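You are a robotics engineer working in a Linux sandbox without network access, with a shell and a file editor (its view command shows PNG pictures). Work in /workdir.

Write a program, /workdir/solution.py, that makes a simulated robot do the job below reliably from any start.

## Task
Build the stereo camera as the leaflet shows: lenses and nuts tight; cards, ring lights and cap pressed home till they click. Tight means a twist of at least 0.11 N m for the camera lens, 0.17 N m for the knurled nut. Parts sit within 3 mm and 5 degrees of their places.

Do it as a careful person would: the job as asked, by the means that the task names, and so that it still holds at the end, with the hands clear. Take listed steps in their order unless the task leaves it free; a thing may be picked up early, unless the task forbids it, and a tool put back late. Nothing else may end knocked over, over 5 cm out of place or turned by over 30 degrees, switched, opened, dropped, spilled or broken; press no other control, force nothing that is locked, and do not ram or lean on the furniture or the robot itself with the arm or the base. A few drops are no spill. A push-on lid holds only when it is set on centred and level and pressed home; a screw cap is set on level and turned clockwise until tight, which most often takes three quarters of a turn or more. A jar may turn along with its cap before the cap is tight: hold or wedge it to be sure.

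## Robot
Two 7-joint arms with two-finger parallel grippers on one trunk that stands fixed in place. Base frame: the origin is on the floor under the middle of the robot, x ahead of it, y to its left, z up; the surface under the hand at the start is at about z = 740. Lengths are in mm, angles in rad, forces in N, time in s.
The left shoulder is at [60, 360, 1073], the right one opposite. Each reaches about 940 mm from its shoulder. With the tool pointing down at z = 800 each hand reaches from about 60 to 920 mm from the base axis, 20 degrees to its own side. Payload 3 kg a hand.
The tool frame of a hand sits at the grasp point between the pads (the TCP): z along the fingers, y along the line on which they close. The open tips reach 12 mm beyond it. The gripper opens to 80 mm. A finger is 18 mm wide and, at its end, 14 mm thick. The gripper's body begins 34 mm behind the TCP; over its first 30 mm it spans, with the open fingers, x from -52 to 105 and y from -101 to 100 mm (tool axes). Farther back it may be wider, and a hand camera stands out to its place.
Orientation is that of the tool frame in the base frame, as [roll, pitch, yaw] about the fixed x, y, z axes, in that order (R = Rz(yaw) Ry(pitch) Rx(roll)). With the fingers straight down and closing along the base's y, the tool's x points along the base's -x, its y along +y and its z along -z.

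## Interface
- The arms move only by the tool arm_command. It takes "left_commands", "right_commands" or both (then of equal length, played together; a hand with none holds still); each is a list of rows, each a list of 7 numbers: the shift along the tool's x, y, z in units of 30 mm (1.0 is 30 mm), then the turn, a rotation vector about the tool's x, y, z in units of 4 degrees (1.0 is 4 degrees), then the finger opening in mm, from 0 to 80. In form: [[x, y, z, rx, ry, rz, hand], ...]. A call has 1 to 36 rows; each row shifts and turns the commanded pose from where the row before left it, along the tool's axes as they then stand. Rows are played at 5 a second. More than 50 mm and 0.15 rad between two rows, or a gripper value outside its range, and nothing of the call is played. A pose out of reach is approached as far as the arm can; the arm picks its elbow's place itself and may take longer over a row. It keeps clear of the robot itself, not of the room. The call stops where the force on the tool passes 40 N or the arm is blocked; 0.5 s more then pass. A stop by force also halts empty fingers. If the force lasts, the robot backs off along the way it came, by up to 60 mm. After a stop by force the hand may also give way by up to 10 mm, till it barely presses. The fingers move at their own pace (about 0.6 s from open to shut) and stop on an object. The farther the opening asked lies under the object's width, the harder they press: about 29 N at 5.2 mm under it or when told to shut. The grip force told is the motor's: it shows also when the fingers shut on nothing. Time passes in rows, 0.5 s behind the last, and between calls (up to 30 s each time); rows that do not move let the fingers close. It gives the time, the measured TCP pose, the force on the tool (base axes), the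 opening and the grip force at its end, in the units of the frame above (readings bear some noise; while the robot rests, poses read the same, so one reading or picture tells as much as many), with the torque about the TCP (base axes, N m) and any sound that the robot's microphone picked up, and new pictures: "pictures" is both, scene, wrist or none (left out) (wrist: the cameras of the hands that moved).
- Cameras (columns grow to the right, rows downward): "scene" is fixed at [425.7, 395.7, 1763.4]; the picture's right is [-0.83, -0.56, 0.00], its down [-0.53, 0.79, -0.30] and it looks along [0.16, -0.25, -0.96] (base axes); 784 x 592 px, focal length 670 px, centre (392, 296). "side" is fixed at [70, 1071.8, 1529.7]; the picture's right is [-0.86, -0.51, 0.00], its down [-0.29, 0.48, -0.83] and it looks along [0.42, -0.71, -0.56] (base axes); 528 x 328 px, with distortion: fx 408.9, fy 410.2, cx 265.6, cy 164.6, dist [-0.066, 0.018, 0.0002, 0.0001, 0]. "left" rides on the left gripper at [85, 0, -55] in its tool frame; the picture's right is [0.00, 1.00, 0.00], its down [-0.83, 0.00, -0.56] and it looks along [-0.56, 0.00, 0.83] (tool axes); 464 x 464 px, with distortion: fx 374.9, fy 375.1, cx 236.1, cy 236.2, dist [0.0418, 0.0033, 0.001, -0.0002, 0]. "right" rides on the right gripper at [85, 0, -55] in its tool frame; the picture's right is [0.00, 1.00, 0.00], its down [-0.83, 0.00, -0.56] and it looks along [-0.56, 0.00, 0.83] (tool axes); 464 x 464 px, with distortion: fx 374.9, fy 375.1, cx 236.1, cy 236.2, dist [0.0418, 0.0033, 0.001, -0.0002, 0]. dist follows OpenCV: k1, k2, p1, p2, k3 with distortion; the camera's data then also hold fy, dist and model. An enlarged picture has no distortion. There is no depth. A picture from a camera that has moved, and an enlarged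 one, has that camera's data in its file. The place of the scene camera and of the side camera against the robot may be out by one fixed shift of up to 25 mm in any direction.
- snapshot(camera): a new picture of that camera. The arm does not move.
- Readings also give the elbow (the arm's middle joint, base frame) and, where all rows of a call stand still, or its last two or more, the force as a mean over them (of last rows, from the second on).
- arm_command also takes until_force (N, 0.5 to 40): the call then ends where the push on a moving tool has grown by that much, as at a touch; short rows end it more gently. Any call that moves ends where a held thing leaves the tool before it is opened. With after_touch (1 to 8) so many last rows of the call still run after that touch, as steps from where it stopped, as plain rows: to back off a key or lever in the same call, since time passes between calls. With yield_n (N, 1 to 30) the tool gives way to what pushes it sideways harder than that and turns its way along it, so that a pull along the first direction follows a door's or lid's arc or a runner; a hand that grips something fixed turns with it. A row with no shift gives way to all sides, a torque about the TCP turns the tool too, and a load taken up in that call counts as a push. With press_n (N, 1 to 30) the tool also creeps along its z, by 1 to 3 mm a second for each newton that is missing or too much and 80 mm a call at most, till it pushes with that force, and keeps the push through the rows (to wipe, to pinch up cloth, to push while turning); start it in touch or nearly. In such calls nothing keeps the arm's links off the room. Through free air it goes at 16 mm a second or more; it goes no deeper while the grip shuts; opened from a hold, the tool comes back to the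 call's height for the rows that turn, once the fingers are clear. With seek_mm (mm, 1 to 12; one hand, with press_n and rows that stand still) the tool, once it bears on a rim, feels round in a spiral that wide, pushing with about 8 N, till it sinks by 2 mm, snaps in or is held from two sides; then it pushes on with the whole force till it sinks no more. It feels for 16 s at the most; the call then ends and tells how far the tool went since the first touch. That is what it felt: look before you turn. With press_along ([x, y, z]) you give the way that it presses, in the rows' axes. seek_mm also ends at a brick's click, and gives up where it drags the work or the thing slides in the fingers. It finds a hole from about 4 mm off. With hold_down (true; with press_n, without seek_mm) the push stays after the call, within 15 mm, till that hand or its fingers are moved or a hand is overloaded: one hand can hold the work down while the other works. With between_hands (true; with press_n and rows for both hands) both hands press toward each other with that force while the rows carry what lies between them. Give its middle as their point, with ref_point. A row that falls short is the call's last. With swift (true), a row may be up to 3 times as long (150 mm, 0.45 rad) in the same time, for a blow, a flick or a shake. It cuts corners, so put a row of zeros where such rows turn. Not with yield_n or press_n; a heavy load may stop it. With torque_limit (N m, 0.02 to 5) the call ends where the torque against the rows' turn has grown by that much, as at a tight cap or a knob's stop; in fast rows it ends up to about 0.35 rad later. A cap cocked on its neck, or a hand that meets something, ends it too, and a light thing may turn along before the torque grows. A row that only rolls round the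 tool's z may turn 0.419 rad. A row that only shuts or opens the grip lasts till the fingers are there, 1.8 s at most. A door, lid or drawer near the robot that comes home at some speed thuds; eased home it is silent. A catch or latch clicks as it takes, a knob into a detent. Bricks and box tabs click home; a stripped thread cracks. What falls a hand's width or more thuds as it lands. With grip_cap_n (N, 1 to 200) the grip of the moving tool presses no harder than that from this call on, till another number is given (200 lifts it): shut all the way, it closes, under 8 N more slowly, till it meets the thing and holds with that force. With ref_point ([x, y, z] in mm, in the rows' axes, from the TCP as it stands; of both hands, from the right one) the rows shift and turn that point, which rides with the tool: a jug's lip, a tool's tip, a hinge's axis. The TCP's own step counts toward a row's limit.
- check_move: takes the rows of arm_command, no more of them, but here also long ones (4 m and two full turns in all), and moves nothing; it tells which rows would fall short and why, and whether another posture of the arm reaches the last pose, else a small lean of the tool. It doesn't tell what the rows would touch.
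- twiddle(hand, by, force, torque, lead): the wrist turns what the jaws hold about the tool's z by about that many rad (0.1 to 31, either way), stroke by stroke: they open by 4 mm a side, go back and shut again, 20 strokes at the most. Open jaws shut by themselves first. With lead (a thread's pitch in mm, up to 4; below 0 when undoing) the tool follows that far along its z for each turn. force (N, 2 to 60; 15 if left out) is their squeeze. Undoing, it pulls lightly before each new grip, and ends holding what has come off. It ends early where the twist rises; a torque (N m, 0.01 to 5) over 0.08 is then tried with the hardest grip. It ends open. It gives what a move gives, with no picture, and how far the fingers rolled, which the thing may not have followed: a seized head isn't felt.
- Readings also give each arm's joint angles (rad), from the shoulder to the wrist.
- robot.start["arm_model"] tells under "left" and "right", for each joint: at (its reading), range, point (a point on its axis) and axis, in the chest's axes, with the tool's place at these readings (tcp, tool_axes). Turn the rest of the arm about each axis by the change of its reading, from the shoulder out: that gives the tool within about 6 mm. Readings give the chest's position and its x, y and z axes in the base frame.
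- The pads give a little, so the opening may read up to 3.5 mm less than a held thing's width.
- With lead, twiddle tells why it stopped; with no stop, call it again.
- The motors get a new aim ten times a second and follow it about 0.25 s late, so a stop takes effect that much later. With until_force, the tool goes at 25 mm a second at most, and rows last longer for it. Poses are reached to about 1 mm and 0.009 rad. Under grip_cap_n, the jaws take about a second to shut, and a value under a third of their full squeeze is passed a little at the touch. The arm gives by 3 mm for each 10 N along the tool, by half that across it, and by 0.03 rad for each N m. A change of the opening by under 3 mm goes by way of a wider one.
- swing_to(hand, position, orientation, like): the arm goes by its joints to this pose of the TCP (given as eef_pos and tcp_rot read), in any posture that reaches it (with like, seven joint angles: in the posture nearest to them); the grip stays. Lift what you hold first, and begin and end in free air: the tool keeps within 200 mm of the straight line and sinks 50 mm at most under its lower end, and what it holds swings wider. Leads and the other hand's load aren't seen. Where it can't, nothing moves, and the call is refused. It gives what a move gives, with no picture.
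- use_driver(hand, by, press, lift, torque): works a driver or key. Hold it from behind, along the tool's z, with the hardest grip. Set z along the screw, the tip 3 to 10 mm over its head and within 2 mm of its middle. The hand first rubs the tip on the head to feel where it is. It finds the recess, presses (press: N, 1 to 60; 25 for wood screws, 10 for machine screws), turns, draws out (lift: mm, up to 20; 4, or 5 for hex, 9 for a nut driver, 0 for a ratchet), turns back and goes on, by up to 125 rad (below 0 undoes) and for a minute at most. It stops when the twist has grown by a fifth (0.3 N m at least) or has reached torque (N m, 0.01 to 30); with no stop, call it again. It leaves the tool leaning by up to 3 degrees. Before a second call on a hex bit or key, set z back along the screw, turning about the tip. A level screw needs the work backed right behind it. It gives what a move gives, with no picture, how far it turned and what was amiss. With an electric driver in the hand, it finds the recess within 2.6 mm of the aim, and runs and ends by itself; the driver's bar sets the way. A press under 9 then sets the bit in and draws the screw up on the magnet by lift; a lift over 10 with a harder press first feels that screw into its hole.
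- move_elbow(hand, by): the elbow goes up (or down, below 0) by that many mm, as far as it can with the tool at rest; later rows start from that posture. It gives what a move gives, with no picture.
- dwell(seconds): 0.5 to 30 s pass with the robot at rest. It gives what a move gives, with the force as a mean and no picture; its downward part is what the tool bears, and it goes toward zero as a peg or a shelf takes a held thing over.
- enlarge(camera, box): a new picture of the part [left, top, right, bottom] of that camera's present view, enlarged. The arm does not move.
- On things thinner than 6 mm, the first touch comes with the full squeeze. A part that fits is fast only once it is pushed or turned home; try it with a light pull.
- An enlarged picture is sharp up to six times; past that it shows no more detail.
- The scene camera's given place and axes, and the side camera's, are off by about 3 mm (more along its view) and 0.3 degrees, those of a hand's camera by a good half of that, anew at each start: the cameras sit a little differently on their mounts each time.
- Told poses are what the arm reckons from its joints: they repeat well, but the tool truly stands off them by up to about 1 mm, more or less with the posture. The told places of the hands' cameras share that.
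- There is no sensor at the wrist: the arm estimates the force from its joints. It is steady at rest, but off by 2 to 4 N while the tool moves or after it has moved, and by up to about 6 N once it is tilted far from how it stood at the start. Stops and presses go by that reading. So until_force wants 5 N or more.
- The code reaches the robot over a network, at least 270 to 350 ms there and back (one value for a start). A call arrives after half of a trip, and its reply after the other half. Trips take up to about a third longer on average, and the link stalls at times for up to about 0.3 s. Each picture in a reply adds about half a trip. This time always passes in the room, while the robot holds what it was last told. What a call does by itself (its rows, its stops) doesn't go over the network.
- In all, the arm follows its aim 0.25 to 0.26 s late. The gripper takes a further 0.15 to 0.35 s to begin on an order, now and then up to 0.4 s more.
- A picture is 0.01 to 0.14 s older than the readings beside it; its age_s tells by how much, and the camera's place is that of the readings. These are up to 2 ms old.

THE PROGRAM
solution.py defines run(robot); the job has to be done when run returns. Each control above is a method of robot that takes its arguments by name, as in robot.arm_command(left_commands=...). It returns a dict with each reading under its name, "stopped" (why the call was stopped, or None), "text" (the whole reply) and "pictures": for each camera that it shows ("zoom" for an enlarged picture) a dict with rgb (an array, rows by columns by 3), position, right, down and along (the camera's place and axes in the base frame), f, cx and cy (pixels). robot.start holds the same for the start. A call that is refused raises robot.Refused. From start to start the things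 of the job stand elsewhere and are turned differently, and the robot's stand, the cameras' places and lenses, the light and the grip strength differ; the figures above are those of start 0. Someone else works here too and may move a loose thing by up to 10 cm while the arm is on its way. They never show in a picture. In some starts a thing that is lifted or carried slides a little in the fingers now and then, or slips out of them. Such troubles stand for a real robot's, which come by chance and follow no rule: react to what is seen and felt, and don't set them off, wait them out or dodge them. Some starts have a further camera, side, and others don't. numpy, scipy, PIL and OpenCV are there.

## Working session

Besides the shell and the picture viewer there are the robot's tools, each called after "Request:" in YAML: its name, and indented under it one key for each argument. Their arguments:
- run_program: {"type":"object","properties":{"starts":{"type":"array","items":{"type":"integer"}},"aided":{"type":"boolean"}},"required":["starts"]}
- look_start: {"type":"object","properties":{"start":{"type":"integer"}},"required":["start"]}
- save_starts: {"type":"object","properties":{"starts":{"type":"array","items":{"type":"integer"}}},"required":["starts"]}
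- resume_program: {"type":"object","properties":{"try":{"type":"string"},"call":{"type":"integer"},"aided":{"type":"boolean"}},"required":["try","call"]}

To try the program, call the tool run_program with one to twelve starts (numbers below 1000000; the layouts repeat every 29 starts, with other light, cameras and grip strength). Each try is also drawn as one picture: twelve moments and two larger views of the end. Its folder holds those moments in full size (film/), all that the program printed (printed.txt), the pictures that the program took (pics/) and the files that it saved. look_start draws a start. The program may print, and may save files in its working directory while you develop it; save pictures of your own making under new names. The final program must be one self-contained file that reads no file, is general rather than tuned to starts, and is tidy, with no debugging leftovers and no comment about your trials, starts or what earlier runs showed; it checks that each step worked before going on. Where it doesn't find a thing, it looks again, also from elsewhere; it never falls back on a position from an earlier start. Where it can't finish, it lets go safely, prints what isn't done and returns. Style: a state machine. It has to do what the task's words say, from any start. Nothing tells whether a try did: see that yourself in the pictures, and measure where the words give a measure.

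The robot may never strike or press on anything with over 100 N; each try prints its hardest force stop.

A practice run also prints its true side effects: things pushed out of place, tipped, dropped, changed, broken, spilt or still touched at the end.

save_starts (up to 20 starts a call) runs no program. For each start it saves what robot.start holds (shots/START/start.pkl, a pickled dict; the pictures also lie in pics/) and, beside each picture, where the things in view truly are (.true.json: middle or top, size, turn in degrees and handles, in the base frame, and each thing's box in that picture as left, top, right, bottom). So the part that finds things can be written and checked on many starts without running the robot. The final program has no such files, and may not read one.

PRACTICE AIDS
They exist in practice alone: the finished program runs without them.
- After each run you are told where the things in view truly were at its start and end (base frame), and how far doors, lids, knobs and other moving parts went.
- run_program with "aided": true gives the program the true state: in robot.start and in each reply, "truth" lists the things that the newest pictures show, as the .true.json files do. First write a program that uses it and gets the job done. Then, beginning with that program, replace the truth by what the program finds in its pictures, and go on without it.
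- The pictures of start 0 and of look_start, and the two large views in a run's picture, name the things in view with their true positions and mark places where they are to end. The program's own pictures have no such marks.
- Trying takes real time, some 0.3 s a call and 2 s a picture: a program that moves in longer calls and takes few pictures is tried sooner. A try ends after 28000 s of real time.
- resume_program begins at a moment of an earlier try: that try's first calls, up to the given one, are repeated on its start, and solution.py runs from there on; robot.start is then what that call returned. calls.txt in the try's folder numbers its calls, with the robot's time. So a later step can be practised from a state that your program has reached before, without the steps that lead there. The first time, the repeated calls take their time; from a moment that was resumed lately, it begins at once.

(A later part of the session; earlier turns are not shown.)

```bash
cd /workdir && cat src/d_arm.py src/e_plan.py
```

```text
# ---------------------------------------------------------------------------------------------
# The arms
# ---------------------------------------------------------------------------------------------
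# A pose is [x, y, z, yaw, tilt, roll]. At zero angles the fingers point down and close along y,
# with the camera on the robot's side. A tilt above zero raises the camera.

# Paces, in mm and degrees a row.
SWIFT, STEADY, LADEN, GUARDED, CREEP = (70, 16), (45, 8), (34, 8), (5, 4), (2, 1.5)
STROKE = (30, 21)
UPPER_ARM, FOREARM, FULL_STRETCH = 326.5, 392.5, 719.0
MISHAPS = ('left the tool', 'passed its limit', 'blocked')


class Setback(Exception):
    """A step did not go as planned."""


class OutOfReach(Setback):
    """An arm did not get to where it was sent."""


def tool_axes(poses):
    angles = np.asarray(poses)[..., [3, 5, 4]] + [0, 0, 180]
    return Rotation.from_euler('ZXY', angles, degrees=True).as_matrix()


def pose_from(position, axes, near_yaw):
    yaw, roll, tilt = Rotation.from_matrix(axes).as_euler('ZXY', degrees=True)
    return np.r_[position, near_yaw + wrap(yaw - near_yaw), wrap(tilt - 180), roll]


def at_height(pose, z):
    return np.r_[pose[:2], z, pose[3:]]


def screwed(pose, degrees):
    """The pose after a clockwise turn about the vertical through the TCP."""
    return pose - degrees * np.eye(6)[3]


def in_tool(thing, pose):
    axes = tool_axes(pose)
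    return thing.placed((thing.position - pose[:3]) @ axes, axes.T @ thing.axes)


def in_room(load, pose):
    axes = tool_axes(pose)
    return load.placed(pose[:3] + axes @ load.position, axes @ load.axes)


def turned_about(pose, centre, degrees):
    """The pose after a turn about the vertical through `centre`."""
    place = centre[:2] + turn(Z, degrees)[:2, :2] @ (pose[:2] - centre[:2])
    return np.r_[place, pose[2], pose[3] + degrees, pose[4:]]


class Arm:
    """One arm: collects rows, plays them, and keeps track of its pose and of what it holds."""

    def __init__(self, robot, side):
        self.robot, self.side, self.reply = robot, side, robot.start
        self.sign = 1 if side == 'left' else -1
        self.shoulder = np.array(robot.start['chest position']) + [60, 360 * self.sign, 0]
        self.twist_range = (-164 - 45 * self.sign, 164 - 45 * self.sign)
        self.rows, self.opening, self.clicked = [], 80.0, False
        self.mount, self.load = None, None
        self.take_bearings()

    def take_bearings(self):
        """Reads the pose afresh, counting the turns of the wrist from its last joint."""
        twist = self.sign * np.degrees(self.reading('joint angles')[6])
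        self.pose = np.array([0, 0, 0, self.bearing(self.reading('eef_pos')) + twist, 0, 0])
        self.pose = self.measured

    def reading(self, name):
        return np.array(self.reply[f'{self.side}_{name}'], float)

    def grips(self, width):
        return abs(self.reading('grip_width') - width) < 2.5 and self.reading('grip_force') > 3

    @property
    def measured(self):
        axes = Rotation.from_euler('xyz', self.reading('tcp_rot')).as_matrix()
        return pose_from(self.reading('eef_pos'), axes, self.pose[3])

    @property
    def held(self):
        return in_room(self.load, self.measured)

    def pose_for(self, target, near):
        """The pose, close to `near`, that has the load upright at a target."""
        axes = tool_axes(near)
        axes = Rotation.from_rotvec(np.cross(axes @ self.load.axes[:, 2], Z)).as_matrix() @ axes
        if target.kind in SYMMETRY:
            yaw = self.load.placed(target.position, axes @ self.load.axes).yaw
            axes = turn(Z, wrap(target.yaw - yaw, min(SYMMETRY[target.kind], 180))) @ axes
        return pose_from(target.position - axes @ self.load.position, axes, near[3])

    def bearing(self, points):
        off = points[..., :2] - self.shoulder[:2]
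        return np.degrees(np.arctan2(off[..., 1], off[..., 0]))

    def posture(self, poses):
        """For each pose: how far the arm is stretched, how far its wrist is twisted, where that is."""
        axes = tool_axes(poses)
        flange = poses[:, :3] - 207 * axes[:, :, 2] - self.shoulder

        def outward(forearm):
            return unit(forearm - axes[:, :, 2] * (forearm * axes[:, :, 2]).sum(1, keepdims=True))

        wrist = flange - 88 * outward(flange)
        stretch, along = np.linalg.norm(wrist, axis=1), unit(wrist)
        bend = ((stretch ** 2 + FOREARM ** 2 - UPPER_ARM ** 2) / (2 * stretch * FOREARM)).clip(-1, 1)
        away = outward(along * bend[:, None]
                       - unit(Z - along * along[:, 2:]) * np.sqrt(1 - bend ** 2)[:, None])
        own, rough = np.einsum('ni,nij->nj', away, axes), poses[:, 3] - self.bearing(poses)
        twist = rough + wrap(np.degrees(np.arctan2(-own[:, 1], -own[:, 0])) - rough)
        return stretch, twist, self.shoulder + flange - 88 * away

    def drawn_in(self, poses):
        """The poses, those out of reach moved toward the shoulder."""
        poses = np.array(poses, float)
        for _ in range(4):
            excess = np.maximum(self.posture(poses)[0] - (FULL_STRETCH - 4), 0)
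            poses[:, :2] -= unit(poses[:, :2] - self.shoulder[:2]) * excess[:, None]
        return poses

    def to(self, goal, pace=STEADY):
        """Adds the rows that lead to a pose."""
        change = goal - self.pose
        count = max(np.linalg.norm(change[:3]) / pace[0], np.linalg.norm(change[3:]) / pace[1], 1)
        for pose in np.linspace(self.pose, goal, int(np.ceil(count - 1e-6)) + 1)[1:]:
            axes = tool_axes(self.pose)
            rotation = Rotation.from_matrix(axes.T @ tool_axes(pose)).as_rotvec(degrees=True)
            self.rows.append([*((pose - self.pose)[:3] @ axes / 30).tolist(),
                              *(rotation / 4).tolist(), self.opening])
            self.pose = pose
        return self

    def to_height(self, z, pace=STEADY):
        return self.to(at_height(self.pose, z), pace)

    def to_over(self, goal, height):
        """Moves level till it is over a pose, then down to `height` above it."""
        self.to(at_height(goal, self.pose[2]))
        self.to_height(min(self.pose[2], goal[2] + height), (25, 2)).play()

    def wait(self, count=1):
        self.rows += [[0.0] * 6 + [self.opening]] * count
        return self

    def grip(self, opening):
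        self.opening = float(np.clip(opening, 0, 80))
        return self.wait()

    def play(self, **options):
        """Plays the rows collected. Only a move that feels its way may stop early."""
        rows, self.rows = self.rows, []
        if 'press_n' in options:
            options['press_along'] = (-Z @ tool_axes(self.measured)).tolist()
        for first in range(0, len(rows), 36):
            self.reply = self.robot.arm_command(
                **{f'{self.side}_commands': rows[first:first + 36]}, **options)
            self.clicked |= any(line.startswith('heard') and ('snap' in line or 'click' in line)
                                for line in self.reply['text'].splitlines())
            if self.reply['stopped']:
                break
        feels = bool(options.keys() & {'until_force', 'press_n', 'torque_limit'})
        stopped, measured = self.reply['stopped'], self.measured
        if stopped or 'seek_mm' in options:
            self.pose = measured
        elif 'press_n' in options:
            self.pose[2] = measured[2] - 0.3 * options['press_n']
        elif not feels:
            slack = np.array([0.8, 0.8, 0.8, 0.5, 0.5, 0.5])
            self.pose = measured + np.clip(self.pose - measured, -slack, slack)
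        if self.load and (self.reading('grip_width') < 4 or self.reading('grip_force') < 3):
            raise Setback(f'the {self.load.kind} has left the fingers')
        if stopped and (not feels or any(word in stopped for word in MISHAPS)):
            raise Setback(f'the {self.side} arm was {stopped.split(";")[0]}')
        return bool(stopped)

    def twiddle(self, **options):
        """Turns what stands between the fingers. Tells whether it reached the torque asked for."""
        self.reply = self.robot.twiddle(hand=self.side, **options)
        self.opening = float(self.reading('grip_width'))
        self.take_bearings()
        return 'torque asked' in (self.reply['stopped'] or '')

    @property
    def is_wound(self):
        """Whether the joints that turn about the arm's length have drifted far from their middle."""
        return np.abs(self.reading('joint angles')[[0, 2, 4]]).max() > 1.5

    def unwind(self, pose):
        """Swings to a pose in free air, in the posture that the arm began with."""
        self.reply = self.robot.swing_to(
            hand=self.side, position=pose[:3].tolist(),
            orientation=Rotation.from_matrix(tool_axes(pose)).as_euler('xyz').tolist(),
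            like=list(self.robot.start[f'{self.side}_joint angles']))
        self.take_bearings()

    def reaches(self, poses):
        """Asks the robot whether the arm could go through these poses from where it stands."""
        start = self.pose
        for pose in poses:
            self.to(pose, (200, 30))
        rows, self.rows, self.pose = self.rows[:36], [], start
        reply = self.robot.check_move(**{f'{self.side}_commands': rows})
        return 'would fall short' not in reply['text']

    def look(self):
        """A new picture of the hand's camera."""
        width = self.robot.start['pictures'][self.side]['rgb'].shape[1]
        picture = self.robot.enlarge(camera=self.side, box=[0, 0, width, width])['pictures']['zoom']
        pose = self.measured
        hand = Thing('hand', pose[:3], tool_axes(pose), fingers(float(self.reading('grip_width')), 1))
        return View(picture, hand, np.zeros(6) if self.mount is None else self.mount)


# ---------------------------------------------------------------------------------------------
# Planning
# ---------------------------------------------------------------------------------------------

@dataclass(frozen=True)
class Grip:
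    """A way to hold a part."""
    width: float                # between the pads
    tips: float                 # height of the fingertips above its foot
    period: float = 15          # the hand may be turned by any multiple of this
    across: float = 0           # yaw of the hand against the part
    tilts: tuple = (0, 10, -10, 18, -18, 26, -26, 33, -33)

    def pose(self, thing, yaw, tilt):
        drop = 12 * np.cos(np.radians(tilt)) + 9 * abs(np.sin(np.radians(tilt)))
        return np.array([*thing.position[:2], thing.position[2] + self.tips + drop, yaw, tilt, 0])


@dataclass(frozen=True)
class Seating:
    """How a kind of part goes into the camera."""
    height: float               # of its foot above the table once it is home
    depth: float                # how far above that it may first bear on a rim
    entered: float = 2.5        # within this of home, it has passed that rim
    host: str = 'base'          # what it sits in
    clicks: bool = False


@dataclass(frozen=True)
class Thread:
    """How a part is screwed on."""
    travel: float
    pitch: float
    torque: float               # N m to tighten it with
    stroke: float               # degrees that the hand turns from where it sets the part on
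    tilt: float


# The first grip seats a part. A second one, by a round top, only moves it about the table.
GRIPS = {
    'base': [Grip(74.8, 4, 180, tilts=(0, 10, -10, 18))],
    'green card': [Grip(9.7, 27, 180, across=90)],
    'blue card': [Grip(9.7, 27, 180, across=90)],
    'projector': [Grip(33.8, 25, 180), Grip(17.8, 47.5)],
    'cube': [Grip(29.7, 13, 90), Grip(28.0, 32)],
    'lens': [Grip(29.2, 20.5)],
    'hood': [Grip(53.8, 53, 180, tilts=(0, 10, 18)), Grip(20.0, 78.8)],
    'nut': [Grip(24.2, 2.5, 10)],
    'filter': [Grip(33.1, 6.5)],
    'ring light': [Grip(53.4, 3.5)],
    'cap': [Grip(29.0, 3)],
}
SEATINGS = {
    'green card': Seating(12, 10, 7.8, clicks=True),
    'blue card': Seating(12, 10, 7.8, clicks=True),
    'projector': Seating(12, 10),
    'cube': Seating(12, 10),
    'lens': Seating(45, 3, 1.5, 'cube'),
    'hood': Seating(12, 13),
    'nut': Seating(17, 2, 1.2),
    'filter': Seating(90, 6, 2.5, 'hood'),
    'ring light': Seating(90, 6, 4, 'hood', clicks=True),
    'cap': Seating(90, 6, 4, 'hood', clicks=True),
}
THREADS = {'lens': Thread(2.2, 0.75, 0.17, 80, 0), 'nut': Thread(6.0, 1.0, 0.17, 76, -26)}

# The opening asked for, less a part's width. A part that slips from a gentle hold is not shot away.
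WIDE, LOOSE, GENTLE, SNUG, FIRM = 13.0, 8.0, -3.4, -5.5, -11.0

# The leaflet's steps: each part, and its place along the base.
STEPS = [('green card', -37.5), ('blue card', 37.5), ('projector', 0), ('cube', -75), ('cube', 75),
         ('lens', -75), ('lens', 75), ('hood', 0), ('nut', -141), ('nut', 141), ('filter', -75),
         ('filter', 75), ('ring light', -75), ('ring light', 75), ('cap', 0)]


def skin(solids, step):
    """Points spread over the faces of some blocks."""
    points = []
    for solid in solids:
        grid = np.array(list(product(*(np.linspace(-1, 1, int(2 * h / step) + 2) for h in solid.half))))
        points.append(solid.centre + grid[np.abs(grid).max(1) == 1] * solid.half)
    return np.vstack(points)


BODY_POINTS = skin(HAND_BODY, 20.0)
WRIST_POINTS = 62 * spread_directions(50)


@lru_cache(None)
def finger_points(opening):
    return skin(fingers(min(opening, 80)), 9.0)


class Ground:
    """A map of how high things stand on the table."""
    PITCH, CORNER, SHAPE = 2.0, np.array([200.0, -800.0]), (550, 900)

    def __init__(self, things):
        self.heights = np.full(self.SHAPE, TABLE, np.float32)
        hulls = [thing.to_room(solid.corners()) for thing in things for solid in thing.solids]
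        for hull in sorted(hulls, key=lambda points: points[:, 2].max()):
            cells = np.rint((hull[:, :2] - self.CORNER) / self.PITCH).astype(np.int32)
            cv2.fillConvexPoly(self.heights, cv2.convexHull(cells[:, ::-1].copy()), hull[:, 2].max())
        self.widened = {}

    def cells(self, points):
        index = np.rint((points[..., :2] - self.CORNER) / self.PITCH).astype(int)
        return index[..., 0].clip(0, self.SHAPE[0] - 1), index[..., 1].clip(0, self.SHAPE[1] - 1)

    def above(self, points, pad):
        """How far points are above all that is within `pad` of them."""
        if pad not in self.widened:
            size = 2 * round(pad / self.PITCH) + 1
            disc = cv2.getStructuringElement(cv2.MORPH_ELLIPSE, (size, size))
            self.widened[pad] = cv2.dilate(self.heights, disc)
        return points[..., 2] - self.widened[pad][self.cells(points)]

    def headroom(self, poses, points, pad):
        """For each pose, how far the lowest of these points of the tool is above the things."""
        points = poses[:, None, :3] + points @ tool_axes(poses).transpose(0, 2, 1)
        return self.above(points, pad).min(1)

    def shortfall(self, poses, opening):
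< truncated lines 346-504 >
... for part in parts
                            if not self.can_pick(part, Ground(without(things, part)))))

    def strain(self, arm, poses, opening, ground, purpose):
        """How awkward each pose is; infinite where it is out of reach or would touch something."""
        stretch, twist, wrist = arm.posture(poses)
        stretch = np.maximum(stretch, arm.posture(poses + 90 * np.eye(6)[2])[0])
        twist = np.abs(twist - np.mean(arm.twist_range))
        costs = (0.003 * poses[:, 4] ** 2 + twist / 300
                 + 0.05 * np.maximum(stretch - 675, 0) + 0.1 * np.maximum(twist - 135, 0))
        for failed_arm, pose in self.failed:
            costs += 6 * (failed_arm is arm) * (np.abs(poses - pose).max(1) < 25)
        costs[(stretch > FULL_STRETCH - (12 if purpose == 'seat' else 6)) | (twist > 152)] = np.inf
        costs[ground.above(wrist[:, None] + WRIST_POINTS, 18).min(1) < 5] = np.inf
        open_ = np.isfinite(costs)
        if open_.any():
            tips, poses = finger_points(opening), poses[open_]
            clear = ((ground.headroom(poses, tips, 2) > -0.5)
                     & (ground.headroom(poses, BODY_POINTS, 6) > 4))
            costs[open_] += (np.where(clear, 0, np.inf) + 2 * (ground.headroom(poses, tips, 8) < -0.5)
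                             + 2 * (ground.headroom(poses, BODY_POINTS, 18) < 8))
        return costs

    # ----- Parts that stand -----

    def _holds(self, arm, grip, thing, ground, purpose):
        """The best poses to 'pick', 'put' or 'seat' a thing, with their costs.

        There is one for each way the thing can lie in the hand: tilt and yaw against the thing.
        """
        thread = THREADS.get(thing.kind) if purpose == 'seat' else None
        stroke = thread.stroke if thread else 0
        yaws = thing.yaw + grip.across + stroke / 2 + np.arange(-720, 720, grip.period)
        yaws = yaws[np.abs(yaws - arm.bearing(thing.position) - np.mean(arm.twist_range)) < 185]
        poses = np.array([grip.pose(thing, yaw, tilt) for yaw in yaws
                          for tilt in ([thread.tilt] if thread else grip.tilts)])
        opening = grip.width + (WIDE if purpose == 'pick' else LOOSE)
        costs = np.max([self.strain(arm, screwed(poses, back), opening, ground, purpose)
                        for back in np.linspace(0, stroke, 1 + int(stroke / 15))], axis=0)
        best, symmetry = {}, min(SYMMETRY.get(thing.kind, 1), 180)
        for cost, pose in zip(costs, poses):
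            lie = (pose[4], round(pose[3] - thing.yaw) % symmetry)
            if cost < best.get(lie, (np.inf,))[0]:
                best[lie] = (cost, pose)
        return best

    def can_pick(self, part, ground):
        return any(self.holds(arm, GRIPS[part.kind][0], part, ground, 'pick') for arm in self.arms)

    def seatings(self, seat, ground):
        return [(cost, arm, pose) for arm in self.arms
                for cost, pose in self.holds(arm, GRIPS[seat.kind][0], seat, ground, 'seat').values()]

    def seat_cost(self, seat, ground):
        return min((cost for cost, _, _ in self.seatings(seat, ground)), default=np.inf)

    def resumption(self, part, seat):
        """A move that takes hold of a part in its seat again, to fasten it."""
        ground = Ground(without(self.loose + self.others, part))
        return cheapest(Move(arm, GRIPS[part.kind][0].width, part,
                             np.r_[pose[:3] + part.position - seat.position, pose[3:]],
                             seat, pose, cost, is_step=True, is_resumed=True)
                        for cost, arm, pose in self.seatings(seat, ground))

    def transfer(self, part, target, ground, is_step):
        """The best way for one arm to take a part to a target, if there is one."""
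        moves, grips = [], GRIPS[part.kind]
        for arm, grip in product(self.arms, grips[:1] if is_step else grips):
            picks = self.holds(arm, grip, part, ground, 'pick')
            places = picks and self.holds(arm, grip, target, ground, 'seat' if is_step else 'put')
            for lie in picks.keys() & places.keys():
                (pick_cost, pick), (place_cost, place) = picks[lie], places[lie]
                cost = pick_cost + place_cost + 5 * (grip is not grips[0])
                moves.append(Move(arm, grip.width, part, pick, target, place, cost, is_step))
        return cheapest(moves)

    def free_places(self, thing, ground, toward):
        """Places on the table with room for a thing, the handiest first."""
        room, places = ground.elbow_room(self.tabletop), []
        spots = GRID[::6, ::6][self.tabletop[::6, ::6]]
        period = min(SYMMETRY.get(thing.kind, 1), 180)
        for yaw in thing.yaw + np.arange(0, period, 30):
            outline = standing(thing.kind, 0, 0, yaw).outline(12.0)[:, :2]
            margin = room[ground.cells(spots[:, None] + outline)].min(1)
            costs = (np.linalg.norm(spots - toward, axis=1) - 4 * np.minimum(margin, 60)
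                     + 0.2 * abs(wrap(yaw - thing.yaw, period)))
            places += [(cost, *spot, yaw) for cost, spot in zip(costs[margin > 22], spots[margin > 22])]
        return [standing(thing.kind, *place[1:]) for place in sorted(places)[:250]]

    def relocation(self, thing, rest, toward, follow_up):
        """A move of a thing to a free place, from where `follow_up` gives a finite further cost."""
        ground, moves = Ground(rest), []
        for place in self.free_places(thing, ground, toward):
            move = self.transfer(thing, place, ground, False)
            further = follow_up(place, ground) if move else np.inf
            if np.isfinite(further):
                move.cost += further + 8
                moves.append(move)
                if len(moves) == 6:
                    break
        return cheapest(moves)

    def fetch(self, seat, things):
        """A move that seats a part of the right kind, or hands it to where it can be fetched."""
        def onward(place, ground):
            move = self.transfer(place, seat, ground, True)
            return move.cost if move else np.inf

        parts = [(part, Ground(without(things, part))) for part in things
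                 if part.kind == seat.kind and part.lean <= 4 and part not in self.others]
        move = cheapest(self.transfer(part, seat, ground, True) for part, ground in parts)
        if move and move.cost < 15:
            return move
        middle = np.array([560.0, seat.position[1] / 2])
        return cheapest([move] + [self.relocation(part, without(things, part), middle, onward)
                                  for part, ground in parts if self.seatings(seat, ground)])

    def clearing(self, hemmed, plan):
        """A move that takes a loose thing away from some others, so that `plan` finds a move."""
        things = self.loose + self.others
        spots = np.array([thing.middle for thing in hemmed])
        near = sorted((thing for thing in self.loose if thing not in hemmed and thing.lean <= 4
                       and 'card' not in thing.kind and thing.distance(spots).min() < 150),
                      key=lambda thing: thing.distance(spots).min() - 2 * thing.bounds.half[2])
        if not near or not plan(without(things, *near)):
            return None
        for blocker in [thing for thing in near if plan(without(things, thing))] + near:
            move = self.relocation(
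                blocker, without(things, blocker), blocker.position[:2],
                lambda place, _: 0 if place.distance(spots).min() > 150 else np.inf)
            if move:
                return move
        return None

    def base_cost(self, base):
        """How awkward the most demanding steps are with the base standing so."""
        fixed = [thing for thing in self.others if thing.kind in ('holder', 'leaflet')]
        bare, hooded = Ground(fixed), Ground(fixed + [nominal_seat(base, ('hood', 0))])
        return sum(self.seat_cost(nominal_seat(base, step), hooded if step[0] == 'nut' else bare)
                   for step in STEPS if step[0] in ('lens', 'hood', 'nut'))

    def base_move(self, base):
        """A move of the base to where the arms can do every step."""
        return self.relocation(base, without(self.loose + self.others, base),
                               np.array([620.0, base.position[1] / 2]),
                               lambda place, _: self.base_cost(place))

    # ----- Parts that have fallen -----

    def turnings(self, part, ground):
        """The ways to take a part and put it down no farther from standing, the best first."""
        found, now = [], quarters(top_face(part) @ part.axes)
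        for pinch, side in product(pinches(part), (1, -1)):
            if pinch.width > 76 or abs(pinch.closing[2]) > 0.4:
                continue
            closing = side * pinch.closing
            yaw = np.degrees(np.arctan2(-closing[0], closing[1]))
            pose = np.r_[pinch.centre, yaw, 0, np.degrees(np.arcsin(closing[2]))]
            level, flank = tool_axes(pose), np.cross(closing, pinch.face)
            for up in (pinch.face, -pinch.face, flank, -flank):
                angle = np.degrees(np.arctan2(-up @ level[:, 0], -up @ level[:, 2]))
                if quarters(up @ part.axes) < now and abs(angle) < 105 or abs(angle) <= 45:
                    found += self.tiltings(part, ground, pinch, pose, up @ part.axes, angle)
        return sorted(found, key=lambda turning: turning.cost)

    def tiltings(self, part, ground, pinch, pose, up, angle):
        """The pairs of tilts with which one pinch can turn a part by `angle`."""
        is_card = 'card' in part.kind and not quarters(up)
        pairs = np.array([(tilt, tilt - angle - np.sign(tilt - angle) * fall, fall)
                          for tilt in PICK_TILTS for fall in FALLS
                          if not fall or abs(angle) > 45 and not is_card])
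        first, second, fall = pairs[(pairs[:, 1] > -46) & (pairs[:, 1] < 70)].T
        if not len(first):
            return []
        poses = pose + np.outer(first, np.eye(6)[4])
        axes, corners = tool_axes(poses), part.corners() - pinch.centre
        poses[:, :3] += axes[:, :, 2] * np.minimum((axes[:, :, 2] @ corners.T).min(1) + 30, 0)[:, None]
        poses[:, :3] -= np.outer((pinch.wall @ axes @ finger_points(0).T).min(1), pinch.wall)
        landing = np.outer(second, np.eye(6)[4])
        vertical = np.einsum('nij,nj->ni', axes, tool_axes(landing)[:, 2])
        landing[:, 2] = (TABLE + ((poses[:, :3] - pinch.centre) * vertical).sum(1)
                         - (vertical @ corners.T).min(1) - 11 * is_card)
        poses[:, :3] += vertical * BARE_TABLE.shortfall(landing, pinch.width + LOOSE).clip(0)[:, None]
        poses[:, 2] += ground.shortfall(poses, pinch.width + WIDE).clip(0)
        overlap = pad_overlap(poses, pinch.touch)
        lever = np.linalg.norm((pinch.centre - part.middle)[:2])
        costs = (20 * quarters(up) + 0.5 * fall + 0.003 * second ** 2 + 0.15 * abs(pose[5])
                 + (lever / 35) ** 2 + np.where(overlap > 3, 40 / overlap.clip(1, 14), np.inf))
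        found = []
        for arm in self.arms:
            middle = arm.bearing(pose) + np.mean(arm.twist_range)
            picks = poses + np.eye(6)[3] * (middle + wrap(pose[3] - middle) - pose[3])
            strains = costs + self.strain(arm, picks, pinch.width + WIDE, ground, 'pick')
            found += [Turning(arm, pinch.width - 0.2, picks[k], second[k], up, not fall[k], strains[k])
                      for k in np.argsort(strains)[:2] if np.isfinite(strains[k])]
        return found

    def landing(self, turning, part, ground, room):
        """The best places on the table at which a turning can end."""
        arm, pick, load = turning.arm, turning.pick, in_tool(part, turning.pick)
        spots = GRID[::8, ::8][self.tabletop[::8, ::8]]
        spots = np.vstack([pick[:2], spots])
        costs = (np.linalg.norm(spots - pick[:2], axis=1) / 60 - room[ground.cells(spots)].clip(0, 90) / 30
                 + np.abs(np.linalg.norm(spots - arm.shoulder[:2], axis=1) - 600).clip(100) / 40)
        costs[0] -= 2
        costs[self.inland[ground.cells(spots)] < 60] = np.inf
        some = np.argsort(costs)[:16]
        pose = np.array([0, 0, 0, 0, turning.tilt, 0])
        z = TABLE - in_room(load, pose).corners()[:, 2].min()
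        poses = np.array([[*spot, z, pick[3] + swing, turning.tilt, 0]
                          for spot in spots[some] for swing in range(-180, 181, 30)])
        costs = (np.repeat(costs[some], 13) + np.abs(poses[:, 3] - pick[3]) / 60 + turning.cost
                 + self.strain(arm, poses, turning.width + LOOSE, ground, 'put'))
        costs[ground.headroom(poses, load.outline(8.0), 12) < -1.5] = np.inf
        moves = []
        for k in np.argsort(costs)[:3]:
            held = in_room(load, poses[k])
            moves += [Move(arm, turning.width, part, pick, resting(held, held.axes @ turning.up),
                           poses[k], costs[k], is_tumble=True)] * bool(np.isfinite(costs[k]))
        return moves

    def slotting(self, turning, part, ground, seat):
        """Moves that turn a card straight into its slot, since it hardly stands by itself."""
        arm, load, poses = turning.arm, in_tool(part, turning.pick), []
        yaw = wrap(seat.yaw - in_room(load, np.array([0, 0, 0, 0, turning.tilt, 0])).yaw)
        for swing in (-360, -180, 0, 180, 360):
            pose = np.array([0, 0, 0, yaw + swing, turning.tilt, 0])
            poses.append(np.r_[seat.position - in_room(load, pose).position, pose[3:]])
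        costs = self.strain(arm, np.array(poses), turning.width + LOOSE, ground, 'seat')
        return [Move(arm, turning.width, part, turning.pick, seat, pose, turning.cost + cost - 12, True)
                for cost, pose in zip(costs, poses) if np.isfinite(cost)]

    def righting(self, part, things, seat):
        """A move that turns a part toward standing, or else takes it to where that can be done."""
        ground = Ground(without(things, part))
        return self.first_turn(part, ground, ground.elbow_room(self.tabletop), seat, 3)

    def first_turn(self, part, ground, room, seat, limit):
        """The first of some moves that stand a part up. It leaves fewer quarters than `limit`."""
        turnings = self.turnings(part, ground)
        for left in range(limit):
            moves = []
            for turning in [t for t in turnings if quarters(t.up) == left][:8]:
                moves += self.landing(turning, part, ground, room)
                if 'card' in part.kind and part.kind == seat.kind and not left:
                    moves += self.slotting(turning, part, ground, seat)
            for move in sorted(moves, key=lambda move: move.cost):
                if move.is_step or (self.first_turn(move.target, ground, room, seat, left) if left
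                                    else self.can_pick(move.target, ground)):
                    return move
        return None
```

```bash
cd /workdir && sed -n 122,290p src/e_plan.py
```

```text
        points = poses[:, None, :3] + points @ tool_axes(poses).transpose(0, 2, 1)
        return self.above(points, pad).min(1)

    def shortfall(self, poses, opening):
        """How much higher each pose has to be for the hand to just clear everything."""
        return np.maximum(1.5 - self.headroom(poses, finger_points(opening), 2),
                          4.5 - self.headroom(poses, BODY_POINTS, 6))

    def elbow_room(self, tabletop):
        """For each cell, how far it is from any thing and from the table's edge."""
        outline = cv2.convexHull(np.column_stack(self.cells(GRID[tabletop])[::-1]).astype(np.int32))
        free = cv2.fillConvexPoly(np.zeros(self.SHAPE, np.uint8), outline, 1)
        free[self.heights > TABLE + 1] = 0
        return cv2.distanceTransform(free, cv2.DIST_L2, 5) * self.PITCH


BARE_TABLE = Ground([])


def nominal_seat(base, step):
    kind, along = step
    return Thing(kind, base.to_room([along, 0, SEATINGS[kind].height]), base.axes)


def has_entered(part, seat):
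    """Whether a part is in its seat, though perhaps not yet home."""
    play, lean, offset = (THREADS[seat.kind].travel, 15, 5) if seat.kind in THREADS else (0, 5, 3)
    off = part.position - seat.position
    return (part.kind == seat.kind and part.lean < lean and np.linalg.norm(off[:2]) < offset
            and -3 < off[2] < SEATINGS[seat.kind].entered + play
            and abs(wrap(part.yaw - seat.yaw, SYMMETRY.get(seat.kind, 1))) < 6)


@dataclass(eq=False)
class Move:
    """One arm takes a part to a target: a seat in the camera, or a free place on the table."""
    arm: Arm
    width: float
    part: Thing
    pick: np.ndarray
    target: Thing
    place: np.ndarray
    cost: float
    is_step: bool = False
    is_tumble: bool = False     # the part is put down as planned and left to settle
    is_resumed: bool = False    # the part is in its seat already
    retries: int = 0

    @property
    def squeeze(self):
        return FIRM if self.part.is_long else SNUG if self.part.lean > 4 else GENTLE

    @property
    def is_on_the_spot(self):
        return self.is_tumble and np.linalg.norm((self.place - self.pick)[:2]) < 40

    def undone(self):
        """The move that takes the part back to where it came from."""
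        return Move(self.arm, self.width, self.part, self.place, self.part, self.pick, 0,
                    is_tumble=self.part.lean > 4, retries=3)


def cheapest(moves):
    return min(filter(None, moves), key=lambda move: move.cost, default=None)


# A part that lies on its side or upside down is taken with the hand tilted one way and put down
# with it tilted the other way. That turns it by a quarter, less a little that it falls by itself.

PICK_TILTS = (-38, -34, -30, -22, -12, 0, 12, 24, 36, 46, 51, 56, 62)
FALLS = (0, 4.5, 9)
RIMS = {'green card': 0, 'blue card': 0, 'projector': 5, 'cube': 11, 'lens': 7, 'nut': 5,
        'filter': 14, 'ring light': 24, 'cap': 12}      # how far from its axis both ends are solid


@dataclass
class Pinch:
    """Two opposite sides of a part that the pads can close on, as the part lies."""
    width: float
    closing: np.ndarray
    face: np.ndarray            # the direction of a face that lies between these sides
    touch: np.ndarray           # points, midway between the sides, where they can be touched
    centre: np.ndarray
    wall: tuple = (0, 0, 0)     # the direction of a face at the centre that bars the fingers


@dataclass
class Turning:
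    """A way to take a part as it lies, and the tilt at which to put it down with `up` on top."""
    arm: Arm
    width: float
    pick: np.ndarray
    tilt: float
    up: np.ndarray              # in the part's axes
    is_exact: bool
    cost: float


def quarters(up):
    """How many quarter turns a part with this side up is from standing."""
    return round(1 - up[2])


def pinches(part):
    along, body = part.axes[:, 2], part.body
    level = unit(np.cross(along, Z)) if 1 < part.lean < 179 else part.axes[:, 0]
    steps = np.linspace(-1, 1, 17)[:, None]
    centre = part.to_room(body.centre)
    spine = centre + steps * body.half[2] * along
    if body.is_round:
        for angle in range(0, 180, 15):
            yield Pinch(2 * body.half[0], turn(along, angle) @ level, along, spine, centre)
    else:
        for k in (0, 1):
            touch = spine + steps[:, None] * body.half[1 - k] * part.axes[:, 1 - k]
            yield Pinch(2 * body.half[k], part.axes[:, k], along, touch.reshape(-1, 3), centre)
    if part.kind in RIMS:
        up = top_face(part)
        rim = part.middle + RIMS[part.kind] * up
        yield Pinch(2 * part.bounds.half[2], along, up, rim + 2.5 * steps * up, rim)
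    if part.kind == 'hood' and part.lean > 45:
        for x, width in ((-75, 42.0), (0, 20.0), (75, 42.0)):
            collar, foot = part.to_room([[x, 0, 81], [x, 0, 78.1]])
            yield Pinch(width, part.axes[:, 0], along, collar + 3 * steps * along, foot + 2 * Z, along)
        for flange in part.to_room([[-135, 0, 2.5], [135, 0, 2.5]]):
            yield Pinch(5.0, along, top_face(part), flange + 3 * steps * Z, flange)


def pad_overlap(poses, touch):
    """For each pose, over what length the pads lie on the points where a part can be touched."""
    own = np.einsum('npi,nij->npj', touch - poses[:, None, :3], tool_axes(poses))
    on_pad = (np.abs(own[..., 0]) < 8.7) & (own[..., 2] > -7) & (own[..., 2] < 11.7)
    own = np.ma.array(own, mask=np.repeat(~on_pad[..., None], 3, axis=2))
    return np.linalg.norm((own.max(1) - own.min(1)).filled(0), axis=1)


class Planner:
    """Finds the next move toward getting a part into its seat."""

    def __init__(self, arms, loose, others, tabletop, failed):
        self.arms, self.loose, self.others = arms, loose, others
        self.tabletop, self.failed = tabletop, failed
        self.inland = BARE_TABLE.elbow_room(tabletop)
        self.holds = lru_cache(16)(self._holds)

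    def next_move(self, base, seat, is_empty):
        things = self.loose + self.others
        for part in self.loose:
            if has_entered(part, seat):
                return self.resumption(part, seat) or self.righting(part, things, seat)
        for part in self.loose:
            is_on_base = base.distance(part.outline() * [1, 1, 0] + TABLE * Z).min() < 0
            if part.lean > 4 or is_on_base and part.kind != seat.kind and part.position[2] > TABLE + 6:
                move = self.righting(part, things, seat) or self.clearing(
                    [part], lambda rest: self.righting(part, rest, seat))
                if move:
                    return move
        if is_empty and not np.isfinite(self.base_cost(base)):
            return self.base_move(base)
        parts = [part for part in self.loose if part.kind == seat.kind]
        return (self.fetch(seat, things)
                or self.clearing([seat] + parts, lambda rest: self.fetch(seat, rest))
                or cheapest(self.righting(part, things, seat) for part in parts
                            if not self.can_pick(part, Ground(without(things, part)))))

    def strain(self, arm, poses, opening, ground, purpose):
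        """How awkward each pose is; infinite where it is out of reach or would touch something."""
        stretch, twist, wrist = arm.posture(poses)
        stretch = np.maximum(stretch, arm.posture(poses + 90 * np.eye(6)[2])[0])
```

```bash
cd /workdir && sed -n 1,330p src/f_build.py
```

```text
# ---------------------------------------------------------------------------------------------
# The state machine
# ---------------------------------------------------------------------------------------------

SEARCH_ORDER = ('hood', 'leaflet', 'green card', 'blue card', 'holder', 'ring light', 'projector',
                'cube', 'filter', 'cap', 'nut', 'lens')
HOLDER_FLOOR = TABLE + 5
CLEAR_HEIGHT = TABLE + 92       # above any loose part
SEATED = 2.2                    # how far from home a part may be seen and count as there
MOST_SETBACKS, MOST_CHOICES = 16, 50    # for one step
TAPS = [(1.6, 0), (-1.6, 0), (0, 1.4), (0, -1.4), (1.6, 1.4), (-1.6, -1.4), (1.6, -1.4), (-1.6, 1.4),
        (3.2, 0), (-3.2, 0)]    # where to try a card's slot, along and across it

# Where the hands look from, as [x, y, z, yaw, tilt]: first from the robot's side, then from others.
FIRST_VIEWS = {'left': [(620, 480, 1150, 0, 20), (740, 300, 1100, 0, 0), (620, 180, 1150, 0, 20)],
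               'right': [(620, -340, 1150, 0, 20), (740, -160, 1100, 0, 0), (620, -100, 1150, 0, 20)]}
OTHER_VIEWS = {'left': [(720, 620, 1060, 30, 15), (790, 380, 1060, -90, 15), (770, 160, 1060, -90, 15),
                        (520, 200, 1060, -90, 25)],
               'right': [(720, -400, 1060, -30, 15), (790, -300, 1060, 90, 15), (770, -130, 1060, 90, 15),
                         (520, -150, 1060, 90, 25)]}


class Builder:
    """Works through the leaflet. Each state is a method that returns the next one."""

    def __init__(self, robot):
        self.robot = robot
        self.arms = [Arm(robot, 'left'), Arm(robot, 'right')]
        self.base, self.mounted, self.loose, self.fixtures = None, [], [], {}
        self.tabletop, self.mirages = None, []
        self.move, self.stale = None, False
        self.begin_step()

    def begin_step(self):
        self.setbacks, self.choices, self.failed = 0, 0, []
        self.watchful, self.fastened = True, False

    def run(self):
        state = self.survey
        while state and self.setbacks <= MOST_SETBACKS + 3:
            try:
                state = state()
            except (Setback, self.robot.Refused, ValueError) as trouble:
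                print(f'Setback: {trouble}')
                self.setbacks += 1
                state = self.recover
        for kind, _ in STEPS[len(self.mounted):]:
            print(f'Not done: {kind}')

    @property
    def assembly(self):
        return [self.base] + self.mounted if self.base else []

    @property
    def scene(self):
        return self.assembly + self.loose + list(self.fixtures.values())

    @property
    def missing(self):
        """The kinds of the parts that are still to be fitted and are not on the map."""
        wanted = Counter(kind for kind, _ in STEPS[len(self.mounted):])
        return list((wanted - Counter(thing.kind for thing in self.loose)).elements())

    def seat(self):
        """Where the part of the present step belongs, judged from the part that takes it."""
        kind, along = step = STEPS[len(self.mounted)]
        seat = nominal_seat(self.base, step)
        host = self.host(seat)
        seat.position[:2] = host.to_room([0 if host.kind == 'cube' else along, 0, 0])[:2]
        return seat

    def host(self, seat):
        return min((thing for thing in self.assembly if thing.kind == SEATINGS[seat.kind].host),
                   key=lambda thing: np.linalg.norm(thing.position - seat.position))

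    # ----- Getting about -----

    def clear_height(self, arm, poses):
        """The least height of the TCP at which hand and load clear everything at these poses."""
        load = [arm.load.outline(10.0)] if arm.load else []
        points = np.vstack([BODY_POINTS, finger_points(round(arm.opening))] + load)
        poses = np.array([at_height(pose, 0) for pose in poses])
        height = (24 if arm.load else 16) - Ground(self.scene).headroom(poses, points, 18).min()
        if arm.load and self.move.is_on_the_spot:
            return height
        return max(height, CLEAR_HEIGHT - TABLE - BARE_TABLE.headroom(poses, points, 2).min())

    def travel(self, arm, goal):
        """Takes a hand over everything to a pose, or as far down toward it as is clear."""
        for other in self.arms:
            if other is not arm or arm.is_wound and not arm.load:
                self.park(other)
        self.cross(arm, goal)

    def cross(self, arm, goal):
        pace, goal = LADEN if arm.load else SWIFT, np.array(goal, float)
        goal = arm.drawn_in([at_height(goal, max(goal[2], self.clear_height(arm, [goal])))])[0]
        start, change = arm.pose, goal - arm.pose
        count = int(max(np.linalg.norm(change[:2]) / pace[0], np.linalg.norm(change[3:]) / pace[1])) + 1
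        first = at_height(start, max(start[2], min(goal[2], CLEAR_HEIGHT)))
        path = np.linspace(first, goal, 3 * count + 1)
        path[:, 2] = np.maximum(path[:, 2], self.clear_height(arm, arm.drawn_in(path)))
        if path[0, 2] > start[2] + 1:
            arm.to_height(path[0, 2], LADEN if arm.load else STEADY).wait()
        for pose in arm.drawn_in(path[3::3]):
            arm.to(pose, (1.4 * pace[0], pace[1] + 0.1))
        if path[-1, 2] > goal[2] + 1:
            arm.wait().to(goal, STEADY)
        arm.wait().play(swift=pace is SWIFT)
        if np.abs(arm.measured - goal).max() > 3:
            arm.to(goal).wait().play()
        if np.abs(arm.measured - goal).max() > 6:
            self.failed.append((arm, goal))
            raise OutOfReach(f'the {arm.side} arm fell short')

    def park(self, arm):
        rest = np.array([420, 570 * arm.sign, 1040, 0, 0, 0])
        if np.abs(arm.pose - rest).max() > 10:
            with suppress(Setback):
                self.cross(arm, rest)
        if arm.is_wound or np.abs(arm.pose - rest).max() > 10:
            arm.to_height(max(arm.pose[2], rest[2])).play()
            arm.unwind(rest)

    # ----- Looking -----

    def look_from(self, arm, pose):
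        """A picture from a pose, or from as near to it as the arm gets."""
        with suppress(OutOfReach):
            self.travel(arm, pose)
        return arm.look()

    def observe(self, arm):
        """Takes a picture, and notes if it shows something near the hand that is not on the map."""
        view = arm.look()
        if self.watchful:
            survey = Survey([view])
            for thing in self.scene + ([arm.held] if arm.load else []):
                survey.explain(thing, 10.0)
            strange = survey.share(set(HUES) - {'table', 'blue'}, TABLE + 10) > 0.8
            near = np.linalg.norm(GRID - arm.pose[:2], axis=2) < 220
            strange = (strange & near & self.tabletop).astype(np.uint8)
            self.stale |= bool(cv2.erode(strange, np.ones((4, 4), np.uint8)).any())
        return view

    def locate_assembly(self, view, seat, load=()):
        """Fits what is built so far, above all around a seat."""
        level = slide(Z, TABLE - self.base.position[2])
        rest = without(self.scene, *self.assembly) + list(load)
        trials = [(level, on_table(self.base, 4, 1), 0), (level, on_table(self.base, 10, 3), 0.05)]
        _, group = best_fit([view], self.assembly, rest, trials, seat.position)
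        ways = on_table(self.base, 1, 0.5) + [slide(Z, 0.7)]
        score, count = fit([view], group, rest, ways, False, seat.position)
        if score < 0.35 or count < 60:
            raise Setback('the base is not where it was')
        self.base, *self.mounted = group
        host = self.host(seat)
        if host is not self.base:
            ways = [slide(X, 0.4), slide(Y, 0.4), swivel(Z, 0.2)]
            fit([view], [host], self.assembly + rest, ways, False, seat.position)

    def measure_load(self, arm, view):
        """Fits the held part, to learn how it lies in the fingers, in which it may have slid."""
        part, (along, across, _) = arm.held, turn(Z, arm.pose[3]).T
        lever = part.position - arm.measured[:3]

        def trial(drop, swing, sideways, upward, degrees, handicap):
            twist = slide(turn(across, swing) @ lever - lever - drop * Z, 1) + swivel(across, swing)
            ways = [slide(along, sideways), slide(Z, upward), swivel(across, degrees), slide(across, 0.7)]
            return twist, ways + ([] if part.looks_round else [swivel(Z, 0.5)]), handicap

        trials = [trial(0, 0, 0.8, 0.4, 0.3, 0), trial(0, 0, 2, 0.7, 2, 0.1)]
        for drop in np.arange(6, min(part.corners()[:, 2].max() - arm.pose[2] + 18, 27), 9):
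            trials += [trial(drop, 0, 1, 2.5, 3, 0.15), trial(drop, 0, 4, 2.5, 6, 0.25)]
        if self.move.retries:
            trials += [trial(0, swing, 2, 2, 3, 0.15) for swing in (-18, -9, 9, 18)]
        score, (part,) = best_fit([view], [part], self.scene, trials)
        if score > 0.3:
            arm.load = in_tool(part, arm.measured)

    def search(self, views, faintest):
        """Brings the map up to date. Tells whether it then has the base and all the parts."""
        survey = Survey(views)
        self.tabletop = survey.tabletop if self.tabletop is None else self.tabletop
        if not self.find_assembly(survey):
            return False
        for thing in self.assembly:
            survey.explain(thing)
        self.loose = [thing for thing in self.loose
                      if thing.certainty == GUESSED or survey.still_shows(thing, self.scene)]
        for thing in self.loose:
            survey.explain(thing)
        for kind in SEARCH_ORDER:
            (self.find_standing if kind in SEATINGS else self.find_fixture)(survey, kind)
        for kind in self.missing:
            if kind == self.seat().kind or sum(mirage.kind == kind for mirage in self.mirages) < 2:
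                merit, guess = likeliest_place(kind, views, self.scene, self.tabletop, self.mirages)
                self.loose += [guess] if merit > faintest else []
        return not self.missing

    def find_assembly(self, survey):
        """Looks for what is built so far, both where it was and where its colours show."""
        anchor = next((thing for thing in self.mounted if thing.kind == 'hood'), self.base)
        model = standing(anchor.kind, 0, 0, 0, anchor.position[2]) if anchor else standing('base', 0, 0)
        found = [thing for sure, thing in survey.find(model, 1, []) if sure > 0.4]
        if not self.mounted:
            self.base = found[0] if found else self.base
            return bool(found)
        views = {survey.best_view(thing, self.loose) for thing in [anchor] + found}
        twists = [np.r_[(thing.position - anchor.position)[:2], 0, 0, 0, 0]
                  + swivel(Z, wrap(thing.yaw - anchor.yaw, SYMMETRY[anchor.kind]))
                  for thing in [anchor] + found]
        score, group = best_fit(list(views), self.assembly, [],
                                [(twist, on_table(anchor, 5, 2), 0) for twist in twists])
        if score > 0.35:
            self.base, *self.mounted = group
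        return score > 0.35

    def find_standing(self, survey, kind):
        """Looks for missing parts as they stand at first. Once one may have fallen, that is a guess."""
        model = standing(kind, 0, 0, 0, HOLDER_FLOOR if 'card' in kind else TABLE)
        for sure, thing in survey.find(model, self.missing.count(kind), self.scene):
            if sure * credit(thing.middle, kind, self.mirages) > (0.5 if self.move else 0.28):
                thing.certainty = GUESSED if self.move else PRESUMED
                self.loose.append(thing)
                survey.explain(thing)

    def find_fixture(self, survey, kind):
        """Notes the leaflet, or the holder that the cards stand in."""
        cards = [thing.position[:2] for thing in self.loose if 'card' in thing.kind]
        if kind not in self.fixtures:
            if kind == 'leaflet' and (board := survey.leaflet()):
                self.fixtures[kind] = board
            if kind == 'holder' and len(cards) == 2 and 45 < np.linalg.norm(cards[1] - cards[0]) < 75:
                yaw = np.degrees(np.arctan2(*(cards[1] - cards[0])[::-1]))
                self.fixtures[kind] = standing(kind, *np.mean(cards, 0), yaw)
        if kind in self.fixtures:
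            survey.explain(self.fixtures[kind], 4.0)

    def strike_off(self, thing):
        self.loose.remove(thing)
        self.mirages.append(thing)
        raise Setback(f'the {thing.kind} is not where it was thought to be')

    # ----- States that find out what to do -----

    def survey(self):
        views = []
        for places, faintest in ((FIRST_VIEWS, 0.3), (OTHER_VIEWS, 0.02)):
            views += [self.look_from(arm, [*place, 0]) for arm in self.arms for place in places[arm.side]]
            if self.search(views, faintest):
                break
        self.stale = False
        if not self.base:
            raise Setback('the base is nowhere to be seen')
        return self.calibrate

    def calibrate(self):
        """Each hand looks at the base from three sides to learn how its camera sits."""
        for arm in self.arms[::-1]:
            if arm.mount is None:
                place, bearing = self.base.position[:2], arm.bearing(self.base.position)
                views = [self.look_from(arm, [*place, 900, bearing + twist, 0, 0])
                         for twist in (0, 80, -80)]
                mount, score, misfit = calibrate(views, self.base, self.scene)
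                if score < 0.3 or misfit > 0.9:
                    raise Setback('the base is not where it was')
                arm.mount = mount
        return self.choose

    def choose(self):
        self.choices += 1
        if len(self.mounted) == len(STEPS) or self.choices > MOST_CHOICES:
            return self.finish
        if self.stale:
            self.watchful = False
            return self.survey
        if any(thing.certainty == GUESSED for thing in self.loose):
            return self.examine
        planner = Planner(self.arms, self.loose, without(self.scene, *self.loose), self.tabletop,
                          self.failed)
        move = planner.next_move(self.base, self.seat(), not self.mounted)
        if not move:
            raise Setback(f'there is no way to fetch a {self.seat().kind}')
        self.move = move
        return self.sight if move.is_step and move.part.kind == 'hood' else self.approach

    def examine(self):
        """Looks at a part from three sides to tell how it lies."""
        guess = next(thing for thing in self.loose if thing.certainty == GUESSED)
        arm = min(self.arms, key=lambda arm: np.linalg.norm(arm.shoulder - guess.middle))
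        is_far = np.linalg.norm((arm.shoulder - guess.middle)[:2]) > 760
        twists = np.array([55, 0, -55]) if is_far else np.mean(arm.twist_range) + np.array([115, 0, -115])
        twists = twists + (0, 25, -25)[self.setbacks % 3]
        size = np.linalg.norm(guess.bounds.half)
        offset = [min(20 - 0.6 * size, 0), 0, 50 + 1.3 * size]
        views = [self.look_from(arm, [*guess.middle + turn(Z, yaw) @ offset, yaw, 0, 0])
                 for yaw in arm.bearing(guess.middle) + twists]
        seat = self.seat()
        if seat.distance(guess.middle[None])[0] < 20 and guess.kind != 'hood':
            self.locate_assembly(views[1], seat)
        sure, part = identify(guess, views, without(self.scene, guess), self.tabletop)
        seat = self.seat()
        if sure < (0.35 if has_entered(part, seat) else 0.5):
            self.strike_off(guess)
        self.loose.remove(guess)
        if has_entered(part, seat):
            is_fast = self.fastened or part.kind not in THREADS and not SEATINGS[part.kind].clicks
            if is_fast and part.position[2] - seat.position[2] < SEATED:
                return self.tick_off
            part = seat.placed([*seat.position[:2], part.position[2]], seat.axes)
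        part.certainty = EXAMINED
        self.loose.append(part)
        return self.choose

    # ----- States that move a part -----

    def sight(self):
        """The hood hides the base from the hand that holds it, so that hand looks beforehand."""
        arm = self.move.arm
        self.travel(arm, at_height(self.move.place, 900))
        self.locate_assembly(self.observe(arm), self.move.target)
        self.move.target = self.seat()
        return self.approach

    def approach(self):
        """Looks at the part from just above it, and takes aim."""
        move, arm, is_long = self.move, self.move.arm, self.move.part.is_long
```

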